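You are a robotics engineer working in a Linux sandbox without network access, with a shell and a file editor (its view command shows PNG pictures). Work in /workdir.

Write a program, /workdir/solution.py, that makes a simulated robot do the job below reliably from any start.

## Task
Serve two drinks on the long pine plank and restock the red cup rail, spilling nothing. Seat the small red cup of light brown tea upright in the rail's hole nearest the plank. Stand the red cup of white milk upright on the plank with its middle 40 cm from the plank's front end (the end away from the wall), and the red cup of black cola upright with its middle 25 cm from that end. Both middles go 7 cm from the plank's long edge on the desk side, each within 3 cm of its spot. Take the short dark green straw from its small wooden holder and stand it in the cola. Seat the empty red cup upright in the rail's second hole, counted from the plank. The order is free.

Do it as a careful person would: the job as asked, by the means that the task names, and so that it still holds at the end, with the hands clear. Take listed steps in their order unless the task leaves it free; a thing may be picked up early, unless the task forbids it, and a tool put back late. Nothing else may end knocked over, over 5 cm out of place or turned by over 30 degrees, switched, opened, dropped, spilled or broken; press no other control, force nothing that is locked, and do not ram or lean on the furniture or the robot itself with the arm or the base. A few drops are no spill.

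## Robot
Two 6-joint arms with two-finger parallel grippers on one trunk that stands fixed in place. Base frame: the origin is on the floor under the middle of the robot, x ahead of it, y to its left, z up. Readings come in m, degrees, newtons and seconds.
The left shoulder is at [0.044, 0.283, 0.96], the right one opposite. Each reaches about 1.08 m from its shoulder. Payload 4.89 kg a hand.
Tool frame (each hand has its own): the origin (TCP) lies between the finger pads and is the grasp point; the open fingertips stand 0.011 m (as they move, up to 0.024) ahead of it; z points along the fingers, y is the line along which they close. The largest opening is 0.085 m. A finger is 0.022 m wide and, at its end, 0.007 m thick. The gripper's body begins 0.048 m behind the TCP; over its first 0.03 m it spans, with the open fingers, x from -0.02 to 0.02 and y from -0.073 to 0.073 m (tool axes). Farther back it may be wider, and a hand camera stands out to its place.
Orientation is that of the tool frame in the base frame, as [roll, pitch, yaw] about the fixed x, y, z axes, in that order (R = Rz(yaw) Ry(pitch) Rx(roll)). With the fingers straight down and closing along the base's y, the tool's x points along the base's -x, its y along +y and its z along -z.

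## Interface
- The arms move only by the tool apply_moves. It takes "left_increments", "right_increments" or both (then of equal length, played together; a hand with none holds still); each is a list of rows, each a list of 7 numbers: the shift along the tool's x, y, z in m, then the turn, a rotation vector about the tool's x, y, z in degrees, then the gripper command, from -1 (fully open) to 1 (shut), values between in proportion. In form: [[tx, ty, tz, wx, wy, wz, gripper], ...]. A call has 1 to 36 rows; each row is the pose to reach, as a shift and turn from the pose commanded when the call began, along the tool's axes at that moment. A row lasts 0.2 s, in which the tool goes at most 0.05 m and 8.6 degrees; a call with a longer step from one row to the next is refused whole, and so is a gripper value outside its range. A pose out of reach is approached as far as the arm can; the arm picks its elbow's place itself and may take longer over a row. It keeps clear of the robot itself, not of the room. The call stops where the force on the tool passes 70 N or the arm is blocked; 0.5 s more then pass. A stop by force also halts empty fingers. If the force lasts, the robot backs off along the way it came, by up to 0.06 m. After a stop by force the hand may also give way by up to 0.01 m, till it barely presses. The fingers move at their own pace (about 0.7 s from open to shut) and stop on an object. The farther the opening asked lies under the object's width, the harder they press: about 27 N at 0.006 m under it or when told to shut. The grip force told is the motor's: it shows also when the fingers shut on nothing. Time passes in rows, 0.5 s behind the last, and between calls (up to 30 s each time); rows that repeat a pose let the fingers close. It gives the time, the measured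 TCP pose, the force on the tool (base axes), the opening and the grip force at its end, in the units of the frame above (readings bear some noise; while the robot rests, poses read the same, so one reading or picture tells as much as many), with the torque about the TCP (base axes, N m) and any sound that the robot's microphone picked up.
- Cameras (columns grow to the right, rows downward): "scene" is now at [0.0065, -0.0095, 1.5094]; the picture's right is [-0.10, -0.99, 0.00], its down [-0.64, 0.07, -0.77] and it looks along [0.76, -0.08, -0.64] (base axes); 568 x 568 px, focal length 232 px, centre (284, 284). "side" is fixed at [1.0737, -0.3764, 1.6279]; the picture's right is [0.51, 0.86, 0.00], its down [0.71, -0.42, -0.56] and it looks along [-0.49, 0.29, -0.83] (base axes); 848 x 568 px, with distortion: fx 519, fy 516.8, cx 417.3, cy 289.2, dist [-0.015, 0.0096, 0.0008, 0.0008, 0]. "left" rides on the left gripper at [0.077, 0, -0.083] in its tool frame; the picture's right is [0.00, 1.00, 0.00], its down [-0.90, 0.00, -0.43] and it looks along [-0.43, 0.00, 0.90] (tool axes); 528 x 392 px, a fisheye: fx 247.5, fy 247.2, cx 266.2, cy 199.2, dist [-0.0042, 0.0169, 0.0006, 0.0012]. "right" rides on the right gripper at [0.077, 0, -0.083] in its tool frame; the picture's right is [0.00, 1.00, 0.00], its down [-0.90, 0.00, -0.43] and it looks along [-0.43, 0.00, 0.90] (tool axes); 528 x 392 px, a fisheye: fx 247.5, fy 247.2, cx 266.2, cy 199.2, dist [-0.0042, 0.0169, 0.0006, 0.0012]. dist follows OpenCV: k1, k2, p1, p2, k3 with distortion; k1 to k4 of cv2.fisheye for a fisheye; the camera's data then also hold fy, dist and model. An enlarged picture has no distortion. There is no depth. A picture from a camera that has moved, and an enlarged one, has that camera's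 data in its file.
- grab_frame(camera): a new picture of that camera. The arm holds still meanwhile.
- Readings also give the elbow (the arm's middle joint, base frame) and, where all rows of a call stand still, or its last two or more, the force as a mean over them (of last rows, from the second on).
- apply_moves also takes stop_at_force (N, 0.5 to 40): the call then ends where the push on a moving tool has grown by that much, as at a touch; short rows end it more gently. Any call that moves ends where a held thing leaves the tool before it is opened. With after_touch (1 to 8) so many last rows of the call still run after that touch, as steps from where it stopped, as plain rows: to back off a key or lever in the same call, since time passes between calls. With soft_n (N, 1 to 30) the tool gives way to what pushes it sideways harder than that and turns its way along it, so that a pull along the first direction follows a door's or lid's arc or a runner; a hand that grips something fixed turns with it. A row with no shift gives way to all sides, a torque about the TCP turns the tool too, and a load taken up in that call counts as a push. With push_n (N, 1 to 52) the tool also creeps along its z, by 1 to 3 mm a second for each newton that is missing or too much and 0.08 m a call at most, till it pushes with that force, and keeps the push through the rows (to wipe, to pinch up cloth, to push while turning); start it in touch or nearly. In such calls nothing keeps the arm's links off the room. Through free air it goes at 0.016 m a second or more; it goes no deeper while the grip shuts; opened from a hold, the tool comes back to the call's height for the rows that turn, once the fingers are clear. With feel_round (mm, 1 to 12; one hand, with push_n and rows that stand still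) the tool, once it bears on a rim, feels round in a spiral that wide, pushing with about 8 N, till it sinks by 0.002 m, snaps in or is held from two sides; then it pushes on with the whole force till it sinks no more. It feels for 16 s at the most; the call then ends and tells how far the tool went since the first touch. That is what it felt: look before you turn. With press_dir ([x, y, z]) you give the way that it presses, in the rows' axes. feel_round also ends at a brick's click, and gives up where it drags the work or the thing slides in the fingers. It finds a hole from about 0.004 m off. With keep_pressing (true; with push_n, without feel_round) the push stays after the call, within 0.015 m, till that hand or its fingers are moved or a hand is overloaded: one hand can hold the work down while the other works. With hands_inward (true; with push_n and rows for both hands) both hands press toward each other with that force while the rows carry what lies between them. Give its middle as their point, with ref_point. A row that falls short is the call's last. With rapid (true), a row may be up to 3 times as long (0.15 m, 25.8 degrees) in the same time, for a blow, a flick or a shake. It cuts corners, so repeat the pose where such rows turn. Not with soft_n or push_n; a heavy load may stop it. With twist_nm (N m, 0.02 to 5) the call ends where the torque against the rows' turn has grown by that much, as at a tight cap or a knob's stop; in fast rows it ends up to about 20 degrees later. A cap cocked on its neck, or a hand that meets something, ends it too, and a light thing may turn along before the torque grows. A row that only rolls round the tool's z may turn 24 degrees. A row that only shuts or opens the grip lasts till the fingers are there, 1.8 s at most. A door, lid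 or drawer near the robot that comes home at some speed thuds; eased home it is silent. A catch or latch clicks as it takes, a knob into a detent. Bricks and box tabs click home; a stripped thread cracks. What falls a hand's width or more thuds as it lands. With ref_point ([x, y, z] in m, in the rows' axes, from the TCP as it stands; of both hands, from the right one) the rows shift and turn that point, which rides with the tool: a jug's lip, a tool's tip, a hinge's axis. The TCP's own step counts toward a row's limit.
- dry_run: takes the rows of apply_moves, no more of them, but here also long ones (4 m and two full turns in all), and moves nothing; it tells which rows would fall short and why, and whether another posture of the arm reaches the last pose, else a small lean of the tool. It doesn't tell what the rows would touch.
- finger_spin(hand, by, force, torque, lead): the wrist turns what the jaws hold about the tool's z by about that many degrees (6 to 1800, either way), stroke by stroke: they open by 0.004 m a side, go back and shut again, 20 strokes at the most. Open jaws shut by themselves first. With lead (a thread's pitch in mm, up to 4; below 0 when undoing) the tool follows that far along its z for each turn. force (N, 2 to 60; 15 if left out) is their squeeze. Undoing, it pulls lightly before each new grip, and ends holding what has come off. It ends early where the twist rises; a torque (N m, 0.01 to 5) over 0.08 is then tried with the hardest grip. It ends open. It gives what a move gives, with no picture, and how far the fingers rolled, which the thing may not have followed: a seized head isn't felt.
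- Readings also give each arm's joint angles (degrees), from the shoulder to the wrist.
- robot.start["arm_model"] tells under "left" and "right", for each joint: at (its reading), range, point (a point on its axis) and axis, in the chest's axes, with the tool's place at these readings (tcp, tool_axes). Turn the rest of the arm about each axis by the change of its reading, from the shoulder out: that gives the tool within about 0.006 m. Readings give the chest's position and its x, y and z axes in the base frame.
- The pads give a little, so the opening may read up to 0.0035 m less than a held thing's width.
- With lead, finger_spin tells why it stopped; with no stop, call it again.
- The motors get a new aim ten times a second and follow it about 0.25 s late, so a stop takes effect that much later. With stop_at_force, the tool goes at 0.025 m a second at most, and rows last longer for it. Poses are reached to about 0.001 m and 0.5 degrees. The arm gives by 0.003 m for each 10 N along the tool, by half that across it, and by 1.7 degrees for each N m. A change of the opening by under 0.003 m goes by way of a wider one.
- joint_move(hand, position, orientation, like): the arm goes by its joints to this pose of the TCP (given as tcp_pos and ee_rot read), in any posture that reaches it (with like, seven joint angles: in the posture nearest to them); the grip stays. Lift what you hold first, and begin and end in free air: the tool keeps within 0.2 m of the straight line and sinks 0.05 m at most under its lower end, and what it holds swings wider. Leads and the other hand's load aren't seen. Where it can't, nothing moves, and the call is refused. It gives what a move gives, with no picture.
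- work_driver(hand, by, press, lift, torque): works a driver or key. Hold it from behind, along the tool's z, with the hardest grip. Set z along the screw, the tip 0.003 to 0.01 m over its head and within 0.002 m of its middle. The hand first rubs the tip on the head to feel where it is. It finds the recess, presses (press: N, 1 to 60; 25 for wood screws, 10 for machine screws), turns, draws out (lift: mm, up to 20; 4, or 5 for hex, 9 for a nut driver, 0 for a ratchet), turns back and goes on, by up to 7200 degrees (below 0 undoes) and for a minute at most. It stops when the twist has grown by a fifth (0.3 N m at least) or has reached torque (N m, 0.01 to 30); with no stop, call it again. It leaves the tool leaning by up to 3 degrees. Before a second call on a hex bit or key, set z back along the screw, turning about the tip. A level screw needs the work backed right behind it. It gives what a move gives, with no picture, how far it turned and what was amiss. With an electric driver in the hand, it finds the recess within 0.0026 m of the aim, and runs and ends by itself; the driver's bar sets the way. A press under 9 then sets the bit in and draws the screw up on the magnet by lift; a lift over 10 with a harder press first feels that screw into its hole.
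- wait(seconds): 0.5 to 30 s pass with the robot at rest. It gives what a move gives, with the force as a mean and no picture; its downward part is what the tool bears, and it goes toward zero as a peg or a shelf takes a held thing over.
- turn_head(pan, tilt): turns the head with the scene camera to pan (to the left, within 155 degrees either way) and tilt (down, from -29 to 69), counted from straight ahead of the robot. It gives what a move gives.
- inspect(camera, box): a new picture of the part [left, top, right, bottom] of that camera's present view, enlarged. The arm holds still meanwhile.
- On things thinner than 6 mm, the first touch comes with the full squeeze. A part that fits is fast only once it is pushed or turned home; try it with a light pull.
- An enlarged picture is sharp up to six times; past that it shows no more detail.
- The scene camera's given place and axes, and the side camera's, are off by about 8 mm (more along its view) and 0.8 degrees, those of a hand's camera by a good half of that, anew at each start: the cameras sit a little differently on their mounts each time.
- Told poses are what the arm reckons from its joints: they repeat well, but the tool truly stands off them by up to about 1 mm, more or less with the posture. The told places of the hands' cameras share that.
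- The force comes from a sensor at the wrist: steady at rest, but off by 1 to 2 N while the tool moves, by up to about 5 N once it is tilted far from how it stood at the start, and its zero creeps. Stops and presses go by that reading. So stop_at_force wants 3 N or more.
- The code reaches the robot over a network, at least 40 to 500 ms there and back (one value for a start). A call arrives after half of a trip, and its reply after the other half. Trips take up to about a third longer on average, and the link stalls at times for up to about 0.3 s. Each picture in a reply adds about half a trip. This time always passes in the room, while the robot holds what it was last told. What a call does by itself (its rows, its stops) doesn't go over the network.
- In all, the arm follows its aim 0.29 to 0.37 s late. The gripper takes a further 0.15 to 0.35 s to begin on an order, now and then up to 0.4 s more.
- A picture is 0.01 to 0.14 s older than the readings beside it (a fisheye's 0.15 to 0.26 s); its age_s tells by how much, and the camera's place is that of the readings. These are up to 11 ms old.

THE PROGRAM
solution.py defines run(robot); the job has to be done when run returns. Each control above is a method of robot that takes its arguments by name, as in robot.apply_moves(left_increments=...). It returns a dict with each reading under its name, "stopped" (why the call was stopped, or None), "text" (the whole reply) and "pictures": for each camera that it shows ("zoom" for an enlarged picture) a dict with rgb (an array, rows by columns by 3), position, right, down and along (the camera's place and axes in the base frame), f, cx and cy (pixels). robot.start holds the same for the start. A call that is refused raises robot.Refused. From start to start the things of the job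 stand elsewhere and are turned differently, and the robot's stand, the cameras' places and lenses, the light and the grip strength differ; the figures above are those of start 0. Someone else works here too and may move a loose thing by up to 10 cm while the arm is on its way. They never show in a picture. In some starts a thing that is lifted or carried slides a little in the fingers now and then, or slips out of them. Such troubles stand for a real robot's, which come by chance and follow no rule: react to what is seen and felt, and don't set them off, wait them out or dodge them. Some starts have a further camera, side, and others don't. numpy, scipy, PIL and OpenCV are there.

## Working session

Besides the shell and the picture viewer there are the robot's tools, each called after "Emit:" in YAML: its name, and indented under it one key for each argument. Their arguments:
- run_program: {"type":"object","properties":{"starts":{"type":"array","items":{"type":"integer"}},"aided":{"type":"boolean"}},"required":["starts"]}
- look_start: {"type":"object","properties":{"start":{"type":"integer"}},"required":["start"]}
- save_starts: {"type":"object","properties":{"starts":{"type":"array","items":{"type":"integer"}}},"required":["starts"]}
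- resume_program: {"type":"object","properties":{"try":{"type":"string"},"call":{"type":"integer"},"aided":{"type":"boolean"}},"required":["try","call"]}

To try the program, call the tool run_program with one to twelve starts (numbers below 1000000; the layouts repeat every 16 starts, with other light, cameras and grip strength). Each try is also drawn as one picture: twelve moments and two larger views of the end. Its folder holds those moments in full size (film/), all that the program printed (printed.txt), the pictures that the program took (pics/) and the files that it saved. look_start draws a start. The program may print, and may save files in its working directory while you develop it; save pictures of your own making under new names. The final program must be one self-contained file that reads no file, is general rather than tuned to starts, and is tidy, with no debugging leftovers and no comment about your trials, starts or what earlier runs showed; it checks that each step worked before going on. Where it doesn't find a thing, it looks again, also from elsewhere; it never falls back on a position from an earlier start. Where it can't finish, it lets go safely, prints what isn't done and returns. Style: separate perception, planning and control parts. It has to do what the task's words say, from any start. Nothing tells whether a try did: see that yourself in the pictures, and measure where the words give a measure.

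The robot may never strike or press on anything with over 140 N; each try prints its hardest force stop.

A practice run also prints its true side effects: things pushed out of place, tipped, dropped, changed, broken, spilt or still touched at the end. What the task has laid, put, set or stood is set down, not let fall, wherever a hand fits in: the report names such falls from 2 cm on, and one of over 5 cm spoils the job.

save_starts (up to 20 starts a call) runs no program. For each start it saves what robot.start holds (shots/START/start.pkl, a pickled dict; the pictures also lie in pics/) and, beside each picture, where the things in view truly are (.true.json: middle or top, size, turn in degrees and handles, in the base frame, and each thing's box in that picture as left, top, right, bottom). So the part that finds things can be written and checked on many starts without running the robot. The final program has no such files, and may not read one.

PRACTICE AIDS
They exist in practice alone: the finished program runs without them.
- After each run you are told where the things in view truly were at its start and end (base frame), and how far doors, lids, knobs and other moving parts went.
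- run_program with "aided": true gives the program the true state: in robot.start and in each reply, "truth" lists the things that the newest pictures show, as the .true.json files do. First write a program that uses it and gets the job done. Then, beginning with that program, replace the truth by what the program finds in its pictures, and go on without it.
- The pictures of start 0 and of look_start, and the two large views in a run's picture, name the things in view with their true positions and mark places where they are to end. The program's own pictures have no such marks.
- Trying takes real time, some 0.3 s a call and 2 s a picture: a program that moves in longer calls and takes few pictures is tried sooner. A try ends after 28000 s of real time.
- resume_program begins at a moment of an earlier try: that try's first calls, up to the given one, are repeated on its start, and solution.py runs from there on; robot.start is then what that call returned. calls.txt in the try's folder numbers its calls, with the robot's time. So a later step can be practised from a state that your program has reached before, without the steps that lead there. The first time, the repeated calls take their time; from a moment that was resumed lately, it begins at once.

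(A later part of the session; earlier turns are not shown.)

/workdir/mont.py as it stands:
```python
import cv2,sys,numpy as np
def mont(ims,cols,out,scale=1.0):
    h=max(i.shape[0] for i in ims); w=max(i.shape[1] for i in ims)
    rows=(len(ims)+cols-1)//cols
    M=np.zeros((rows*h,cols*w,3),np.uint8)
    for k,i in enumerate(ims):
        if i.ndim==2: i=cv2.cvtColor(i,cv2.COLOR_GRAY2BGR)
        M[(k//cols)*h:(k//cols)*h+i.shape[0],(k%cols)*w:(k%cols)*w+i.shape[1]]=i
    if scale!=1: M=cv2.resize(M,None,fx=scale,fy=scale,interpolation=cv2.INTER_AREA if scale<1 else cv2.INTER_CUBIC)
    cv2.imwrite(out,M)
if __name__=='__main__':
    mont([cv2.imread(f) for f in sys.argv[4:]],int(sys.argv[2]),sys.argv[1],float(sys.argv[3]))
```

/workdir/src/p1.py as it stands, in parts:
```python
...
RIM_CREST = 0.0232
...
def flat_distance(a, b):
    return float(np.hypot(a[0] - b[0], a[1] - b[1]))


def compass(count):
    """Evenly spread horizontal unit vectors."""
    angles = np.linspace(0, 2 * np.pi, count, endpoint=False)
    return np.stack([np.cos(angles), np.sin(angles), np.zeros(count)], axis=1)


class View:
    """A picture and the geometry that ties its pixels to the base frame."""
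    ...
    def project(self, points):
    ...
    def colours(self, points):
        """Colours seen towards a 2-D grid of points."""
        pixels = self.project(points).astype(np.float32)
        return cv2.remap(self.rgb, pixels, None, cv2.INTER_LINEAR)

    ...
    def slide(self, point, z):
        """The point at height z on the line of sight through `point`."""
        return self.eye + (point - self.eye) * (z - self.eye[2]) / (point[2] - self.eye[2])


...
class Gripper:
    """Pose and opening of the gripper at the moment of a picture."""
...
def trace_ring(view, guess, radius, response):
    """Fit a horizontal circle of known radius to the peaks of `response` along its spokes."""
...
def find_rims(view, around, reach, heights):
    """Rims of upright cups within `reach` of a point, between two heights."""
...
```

View /workdir/v/a2.png

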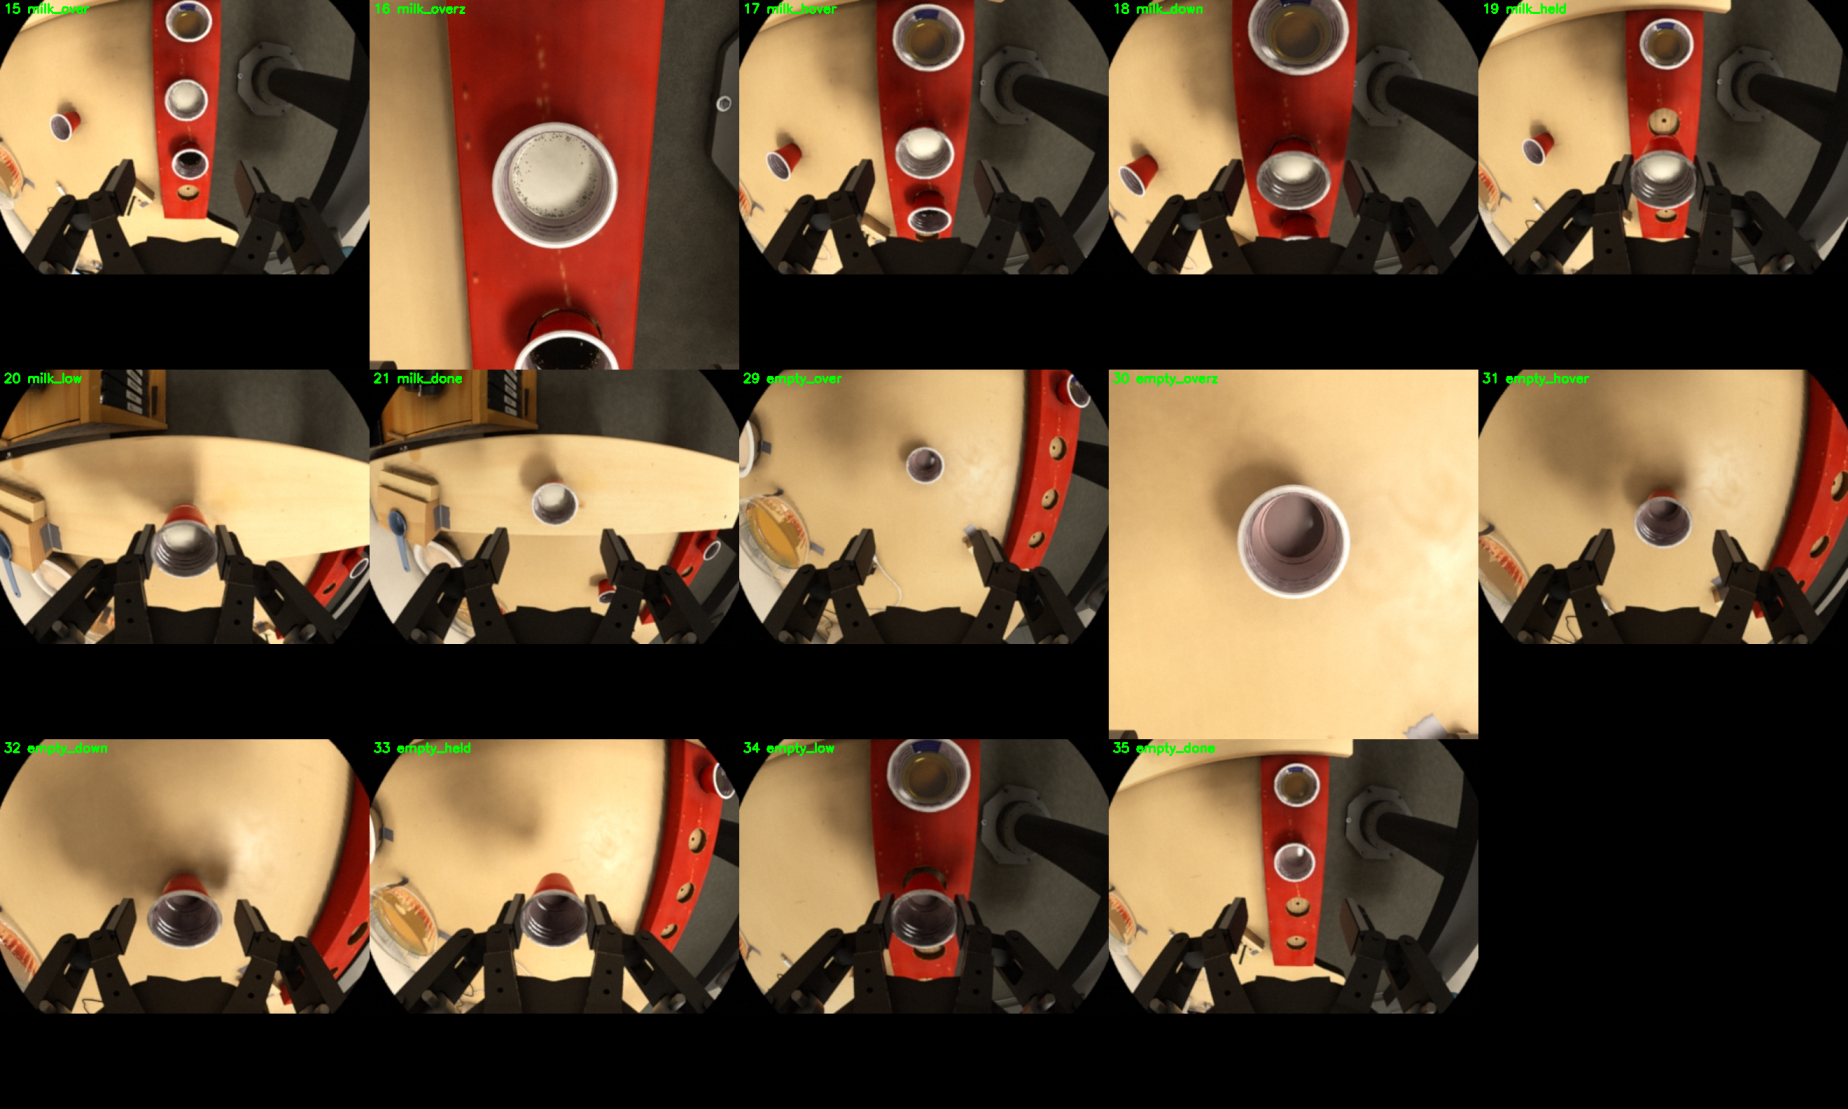

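View /workdir/v/a3.png

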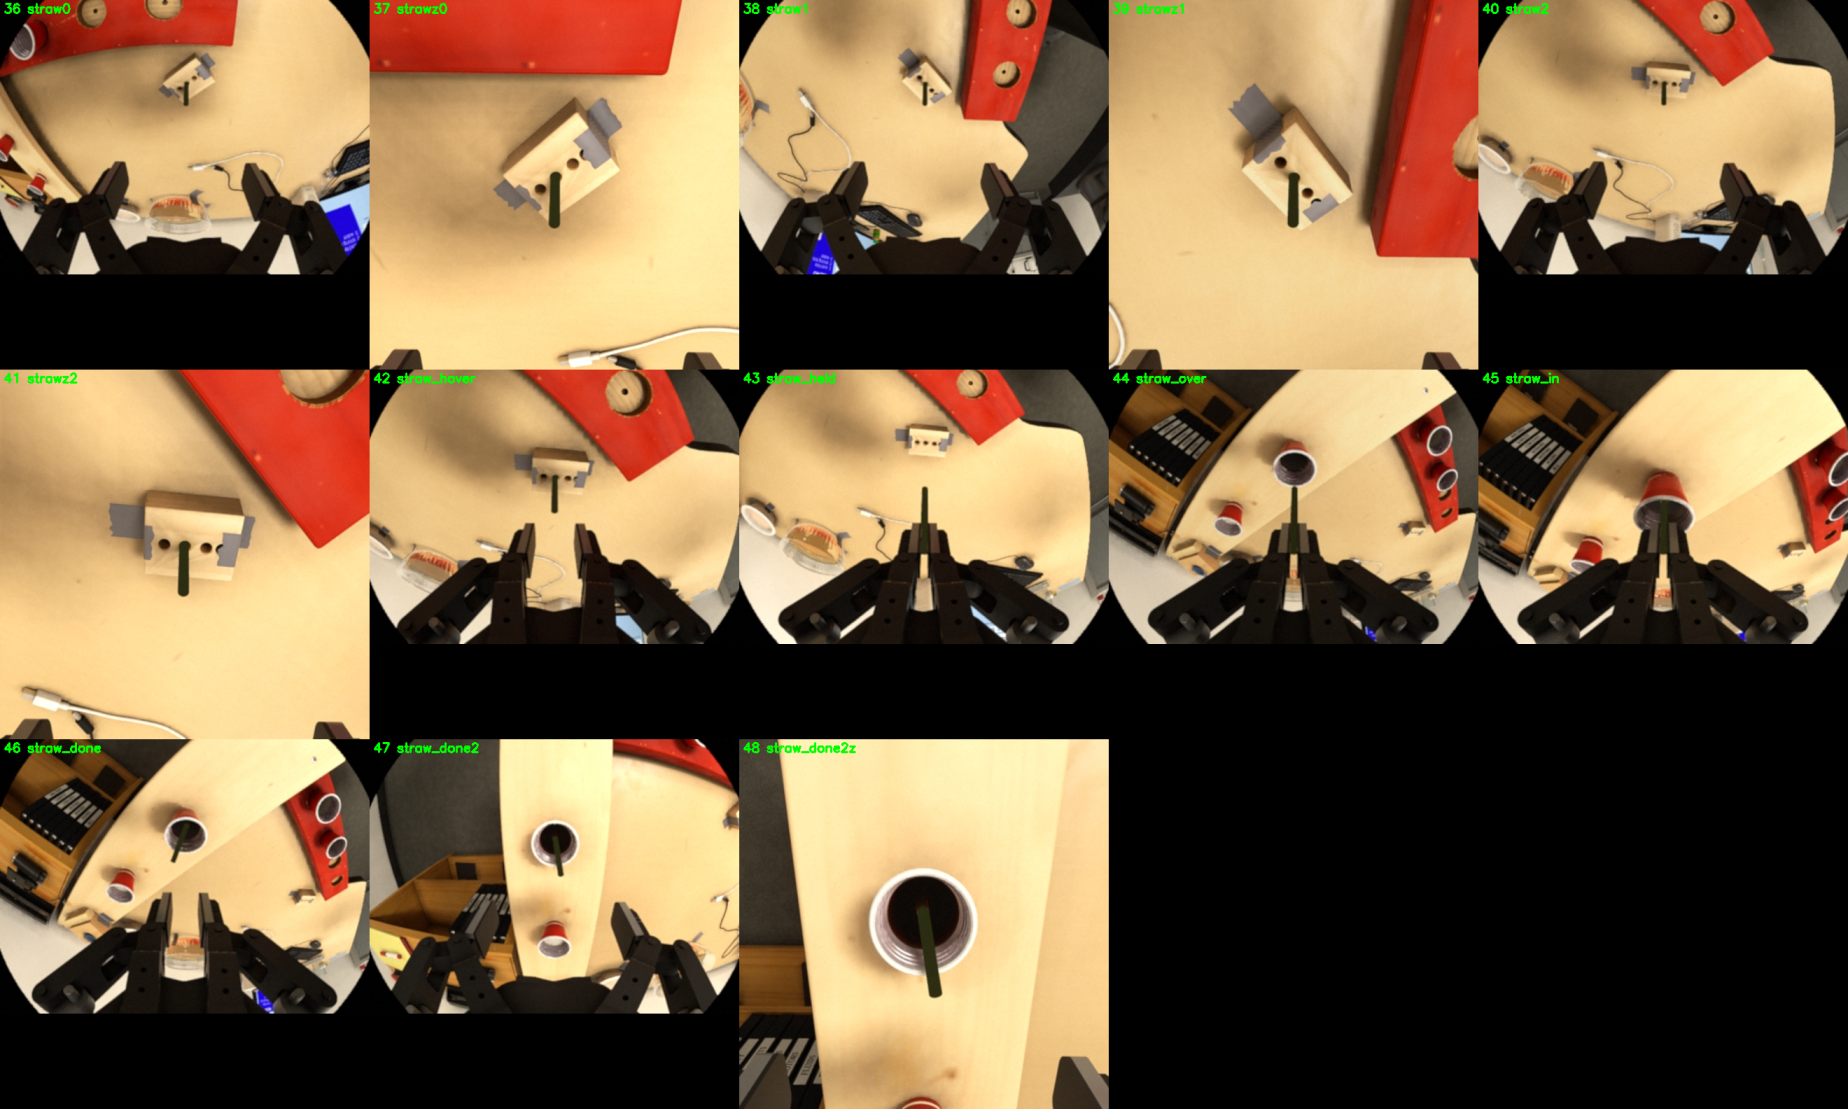

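```bash
cd /workdir && cat > t4.py <<'E'
import pickle,glob,sys,time,numpy as np
sys.path.insert(0,'src')
from p1 import *
np.set_printoptions(precision=1,suppress=True,linewidth=200)
for d in sorted(glob.glob('runs/004*')):
    L=pickle.load(open(d+'/log.pkl','rb')); log={e['tag']:e for e in L}
    print(d)
    for n in 'tea milk cola empty'.split():
        s=f'  {n:6s}'
        for tag in ('hover','down','held','low'):
            e=log[n+'_'+tag]; T=e['truth']; T=T['things'] if isinstance(T,dict) else T
            t=min([t for t in T if t['name'].endswith('cup')],key=lambda t:np.linalg.norm(t['centre']-e['tcp']))
            top=np.array(t['centre'])+[0,0,.0225]
            v=View(e['pic'],gripper=Gripper(e['tcp'],e['rot'],e['width']))
            r=trace_ring(v,top,RIM_CREST,rim_crest)
            if tag in('held','low'): s+=f" {(top-e['tcp'])*1000}t{t['tilt']}"
            s+=f" <{(r.centre-top)*1000} {r.support:.2f}>" if r else ' <none>'
        print(s)
e=log['strawz0']['pic']; print({k:v for k,v in e.items() if k!='rgb'})
E
python3 t4.py
```

```text
runs/004_start1
  tea    <[-1.3  3.8  0.5] 0.99> <[-1.1  6.6 -5.6] 0.36> [ 0.6  0.3 -0.1]t0 <[-1.6  8.1 -7.4] 0.46> [ 0.3  0.3 -0.5]t0 <[-1.3  7.5 -6.2] 0.46>
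  milk   <[-1.1  1.9  2.3] 0.97> <[-1.2  1.1  2.5] 0.96> [0.1 0.1 0.8]t0 <[ -0.9  10.3 -12.4] 0.67> [-0.1 -0.6  0.9]t0 <[ -0.9  11.7 -13. ] 0.57>
  cola   <[-1.1  3.3  1.6] 0.93> <[-0.9  3.6  1.1] 0.90> [-0.2  1.1  0.8]t0 <[-0.6  9.5 -8.9] 0.47> [-0.2  0.8  0.6]t0 <[-0.6  8.5 -6.9] 0.44>
  empty  <[-0.8  3.9  0.3] 0.94> <[-0.6  3.3  0.8] 0.83> [  0.    0.6 -13.1]t0 <[ 0.2  8.3 -7.8] 0.36> [  0.    0.6 -12.8]t0 <[-0.7  8.7 -9.5] 0.46>
runs/004_start10
  tea    <[-1.4 -2.3  6.2] 1.00> <[-1.6 -2.7  6.4] 0.61> [0.9 0.1 0.5]t0 <[-1.5  1.  -1.2] 0.51> [ 0.7 -0.2  0.8]t0 <[-1.1  1.3 -1.6] 0.46>
  milk   <[-1.2 -4.   7.5] 1.00> <[-1.3 -4.5  7.6] 0.97> [ 1.2 -0.4  0. ]t0 <[-1.   4.  -5.1] 0.62> [ 0.9 -0.6 -3.1]t0 <[-1.9  4.2 -5.3] 0.56>
  cola   <[-1.4 -2.8  6.7] 0.93> <[-1.4 -2.6  6.5] 0.90> [ 0.6 -0.4  1. ]t0 <[-0.9  0.2  0.8] 0.53> [ 1.1 -0.5 -6.4]t0 <[-1.4  1.8 -1.7] 0.46>
  empty  <[-1.2 -2.4  6.2] 1.00> <[-1.3 -2.3  6.5] 0.75> [ 0.3 -0.2  0.1]t0 <[-0.2  1.4 -1.3] 0.49> [ 1.2 -0.9 -9.3]t0 <[-1.1  1.  -0.9] 0.54>
runs/004_start12
  tea    <none> <none> [ 0.9 -0.4  0.5]t0 <none> [ 0.4 -0.4  0.5]t0 <none>
  milk   <[ 3.8 -1.3 -9.2] 1.00> <none> [ 0.1 -1.1  1. ]t0 <[-0.7  1.1 -0.8] 0.26> [ 0.  -0.9  0.4]t0 <none>
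  cola   <[-0.2 -8.6  8.8] 0.38> <none> [ 0.4  1.7 -0.5]t0 <none> [ 0.   0.8 -0.7]t0 <none>
  empty  <none> <none> [ 0.3  0.2 -1.3]t0 <none> [ 0.9  0.1 -0.7]t0 <[-0.2 -4.5  4.4] 0.26>
runs/004_start15
  tea    <none> <none> [0.  0.2 0.5]t0 <[1.2 0.6 2.3] 0.36> [-0.2 -0.3  0.4]t0 <none>
  milk   <[ -0.9  12.1 -19.1] 0.53> <[-1.7  3.   1.9] 0.86> [-0.5 -0.9 -0.1]t0 <[ 1.6  1.7 -1.1] 0.36> [0.4 0.1 0.8]t0 <[ 0.4  6.5 -5.9] 0.25>
  cola   <[-2.5 -1.8  0.5] 0.31> <[-2.   4.1  1.3] 0.97> [ 0.  -0.3 -0.8]t0 <[1.3 1.9 1.8] 0.40> [-0.4 -0.1 -1.1]t0 <[1.4 1.5 2.5] 0.42>
  empty  <[ -1.3  11.5 -16.7] 0.38> <[-1.8  4.9  0.2] 0.85> [ 0.3  0.1 -0.1]t0 <[1.  1.  2.6] 0.44> [-0.3 -0.1 -0.4]t0 <[1.3 0.8 2.3] 0.39>
runs/004_start3
  tea    <[-1.   8.8 -6.6] 1.00> <[-0.7  7.1 -5. ] 0.68> [-0.1 -0.2 -0.4]t0 <[ 1.7  4.3 -1.3] 0.54> [-0.2  0.  -0.7]t0 <[ 1.7  3.2 -0.6] 0.56>
  milk   <[-0.8  6.5 -4.2] 1.00> <[-0.9  6.  -4.7] 1.00> [ 0.1 -1.1  0.9]t0 <[ 1.1  3.8 -1.7] 0.51> [-0.4 -0.6  0.4]t0 <[ 0.  -1.4  2.8] 0.42>
  cola   <[-0.8 -4.1  8.1] 0.31> <[-0.5  7.9 -5.5] 0.93> [-0.5  0.5 -1.6]t0 <[-0.3 -5.4  5.9] 0.40> [-0.1  0.8 -1.5]t0 <[ 1.7  3.6 -1.1] 0.50>
  empty  <[-0.6  8.3 -6.2] 0.96> <[-0.8  7.6 -5.8] 0.64> [-0.2  0.3 -0.1]t0 <[ 1.8  4.2 -2.8] 0.49> [-0.2 -0.1 -0.5]t0 <[ 1.9  5.8 -2.5] 0.53>
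runs/004_start5
  tea    <[ 1.1 -3.5 -4.1] 0.99> <none> [ 0.1 -0.3  0.4]t0 <none> [ 0.  -0.2 -0. ]t0 <none>
  milk   <[ 0.8 -5.2 -2.5] 0.99> <[ 0.8 -5.6 -2.4] 0.94> [0.7 0.6 0. ]t0 <none> [-0.2  0.  -0.2]t0 <none>
  cola   <[ 0.5 -4.1 -3.2] 0.96> <none> [ 0.1  0.5 -0.1]t0 <none> [ 0.2  0.  -3.8]t1 <none>
  empty  <[ 0.8 -3.6 -4. ] 0.86> <[ 0.9 -3.6 -3.9] 0.78> [ 0.3 -0.3 -0.5]t0 <none> [ 0.2 -0.3 -0.1]t0 <none>
runs/004_start7
  tea    <[ 0.1 -7.3  3.6] 1.00> <[-0.  -7.4  3.9] 0.71> [-0.1 -0.9  0.5]t0 <[ 0.1  1.3 -3.8] 0.61> [ 0.6 -0.6  0.6]t0 <[-0.3  0.1 -2.5] 0.57>
  milk   <[ 0.2 -9.   5.5] 1.00> <[ 0.1 -9.4  5.4] 0.97> [0.5 0.1 0.4]t0 <[-0.1  1.3 -3.7] 0.57> [ 0.2 -0.3  0.5]t1 <[ 0.4  0.1 -2.5] 0.60>
  cola   <[ 0.4 -7.8  4.5] 0.99> <[-0.2 -8.   4.4] 1.00> [ 0.4 -0.9 -0.5]t0 <[-0.2  1.4 -3.8] 0.61> [-0.1 -0.4 -0.5]t1 <[ 0.3  0.9 -3.4] 0.60>
  empty  <[ 0.6 -7.6  3.8] 0.92> <[ 0.3 -7.3  3.5] 0.72> [-0.1  0.  -0.3]t0 <[ 0.4  2.4 -4.9] 0.61> [ 0.  -0.2  0.2]t0 <[ 0.2  2.5 -4.3] 0.62>
runs/004_start9
  tea    <[ 1.8  2.9 -7.9] 1.00> <[ 1.9  2.2 -7.2] 0.83> [0.3 0.4 0.7]t0 <[-1.4 -1.8 -1.9] 0.61> [-0.2  0.1  0.4]t0 <[-1.2 -0.4 -2.4] 0.49>
  milk   <[ 1.8  1.2 -6.1] 1.00> <[ 1.8  1.1 -6.1] 1.00> [-0.3 -0.3  0.4]t0 <[-1.5 -0.  -2.8] 0.42> [-0.2 -0.3  1. ]t0 <[-0.3 -1.9 -2.2] 0.58>
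  cola   <[ 1.9  2.7 -7.3] 1.00> <[-0.8 -1.2  1.1] 0.29> [ 0.2 -0.5 -0.1]t0 <[-2.1  0.1 -1.1] 0.36> [ 0.2 -0.7  0.3]t0 <[-1.3 -1.7 -2.7] 0.54>
  empty  <[ 2.   3.  -7.7] 0.97> <[ 2.   3.5 -7.8] 0.83> [-1.   0.6 -0.3]t0 <[-0.9 -0.8 -2.8] 0.42> [ 0.1  1.2 -0. ]t0 <[ 1.4 -4.1  2.1] 0.36>
{'position': array([0.5, 0.3, 1. ]), 'right': array([-0.,  1., -0.]), 'down': array([0.7, 0. , 0.7]), 'along': array([ 0.7,  0. , -0.7]), 'f': 525.0, 'cx': 264.5, 'cy': 427.9, 'age_s': 0.201}
```

```bash
cd /workdir && cat > t5.py <<'E'
import pickle,glob,sys,time,numpy as np
sys.path.insert(0,'src')
from p1 import *
from mont import mont
np.set_printoptions(precision=2,suppress=True,linewidth=200)
ims=[]
for n in 'tea milk cola empty'.split():
  for d in sorted(glob.glob('runs/004*')):
    L=pickle.load(open(d+'/log.pkl','rb')); log={e['tag']:e for e in L}
    e=log[n+'_overz']; T=e['truth']; T=T['things'] if isinstance(T,dict) else T
    t=min([t for t in T if t['name'].endswith('cup')],key=lambda t:flat_distance(t['centre'],e['tcp']-[0,.03,0]))
    top=np.array(t['centre'])+[0,0,.0225]
    v=View(e['pic'],gripper=Gripper(e['tcp'],e['rot'],e['width']))
    r=find_rims(v,top,0.03,(top[2]-.015,top[2]+.015))
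    if not r: print(n,d,'none'); continue
    r=r[0]
    white=np.median(v.colours((r.centre+compass(72)*RIM_CREST)[None])[0],axis=0)
    c=v.slide(r.centre-[0,0,0.026],r.centre[2]-.02)
    pts=c+compass(24)[None]*np.linspace(.002,.011,8)[:,None,None]
    col=v.colours(pts).reshape(-1,3)/white
    col=col[np.argsort(col.sum(1))]; k=len(col)
    a=col[k//10:k*4//10].mean(0)
    print(f'{n:6s}',d[9:],f'{r.support:.2f}',white,a,np.array([a[1]/a[0],a[2]/a[1]]))
    p=v.project(r.centre).astype(int); ims.append(cv2.getRectSubPix(e['pic']['rgb'],(220,220),tuple(map(float,p)))[...,::-1])
mont(ims,8,'v/a.png',0.8)
E
python3 t5.py
```

```text
tea    start1 1.00 [213.11 209.18 210.8 ] [0.21 0.18 0.15] [0.84 0.83]
tea    start10 1.00 [207.11 224.05 228.55] [0.21 0.19 0.16] [0.87 0.87]
tea    start12 1.00 [203.86 194.61 189.24] [0.21 0.17 0.14] [0.82 0.82]
tea    start15 1.00 [191.98 189.74 191.87] [0.21 0.17 0.15] [0.84 0.85]
tea    start3 1.00 [219.12 208.57 200.41] [0.21 0.17 0.14] [0.82 0.81]
tea    start5 1.00 [219.81 205.8  188.6 ] [0.22 0.18 0.15] [0.83 0.81]
tea    start7 1.00 [189.22 180.22 176.05] [0.22 0.18 0.15] [0.83 0.83]
tea    start9 1.00 [199.44 202.94 200.8 ] [0.21 0.17 0.14] [0.84 0.83]
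milk   start1 1.00 [248.67 247.14 250.79] [0.79 0.77 0.72] [0.98 0.93]
milk   start10 1.00 [228.12 249.89 254.93] [0.82 0.8  0.76] [0.98 0.94]
milk   start12 1.00 [241.48 236.67 233.57] [0.83 0.81 0.74] [0.97 0.92]
milk   start15 1.00 [224.45 223.84 227.06] [0.81 0.8  0.75] [0.98 0.94]
milk   start3 1.00 [254.92 253.35 246.87] [0.83 0.78 0.72] [0.94 0.92]
milk   start5 1.00 [247.95 237.26 221.48] [0.83 0.8  0.73] [0.97 0.92]
milk   start7 1.00 [232.92 225.99 223.31] [0.84 0.82 0.76] [0.97 0.93]
milk   start9 1.00 [230.65 235.92 234.6 ] [0.83 0.82 0.76] [0.99 0.94]
cola   start1 1.00 [223.03 224.37 228.41] [0.03 0.02 0.02] [0.77 0.82]
cola   start10 1.00 [230.79 254.45 255.  ] [0.04 0.04 0.03] [0.93 0.86]
cola   start12 1.00 [251.87 250.61 250.84] [0.05 0.03 0.03] [0.75 0.75]
cola   start15 1.00 [234.01 234.43 236.55] [0.04 0.03 0.03] [0.8  0.84]
cola   start3 1.00 [255.   254.05 252.8 ] [0.05 0.04 0.03] [0.76 0.75]
cola   start5 1.00 [254.21 248.32 233.75] [0.04 0.03 0.02] [0.7  0.73]
cola   start7 1.00 [250.08 248.16 246.42] [0.04 0.03 0.03] [0.75 0.79]
cola   start9 1.00 [254.51 254.93 254.66] [0.05 0.04 0.03] [0.88 0.8 ]
empty  start1 1.00 [224.75 223.91 227.31] [0.26 0.19 0.19] [0.73 0.97]
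empty  start10 0.99 [244.58 254.93 254.98] [0.26 0.22 0.22] [0.83 1.02]
empty  start12 1.00 [251.23 245.53 240.1 ] [0.27 0.21 0.21] [0.77 0.99]
empty  start15 1.00 [252.07 252.85 254.41] [0.26 0.2  0.2 ] [0.77 1.01]
empty  start3 1.00 [255.   254.74 253.54] [0.27 0.2  0.19] [0.74 0.95]
empty  start5 1.00 [254.57 247.26 231.43] [0.26 0.19 0.18] [0.74 0.95]
empty  start7 1.00 [223.21 221.52 219.98] [0.27 0.2  0.2 ] [0.74 0.98]
empty  start9 1.00 [254.34 254.97 254.6 ] [0.23 0.18 0.18] [0.78 0.98]
```

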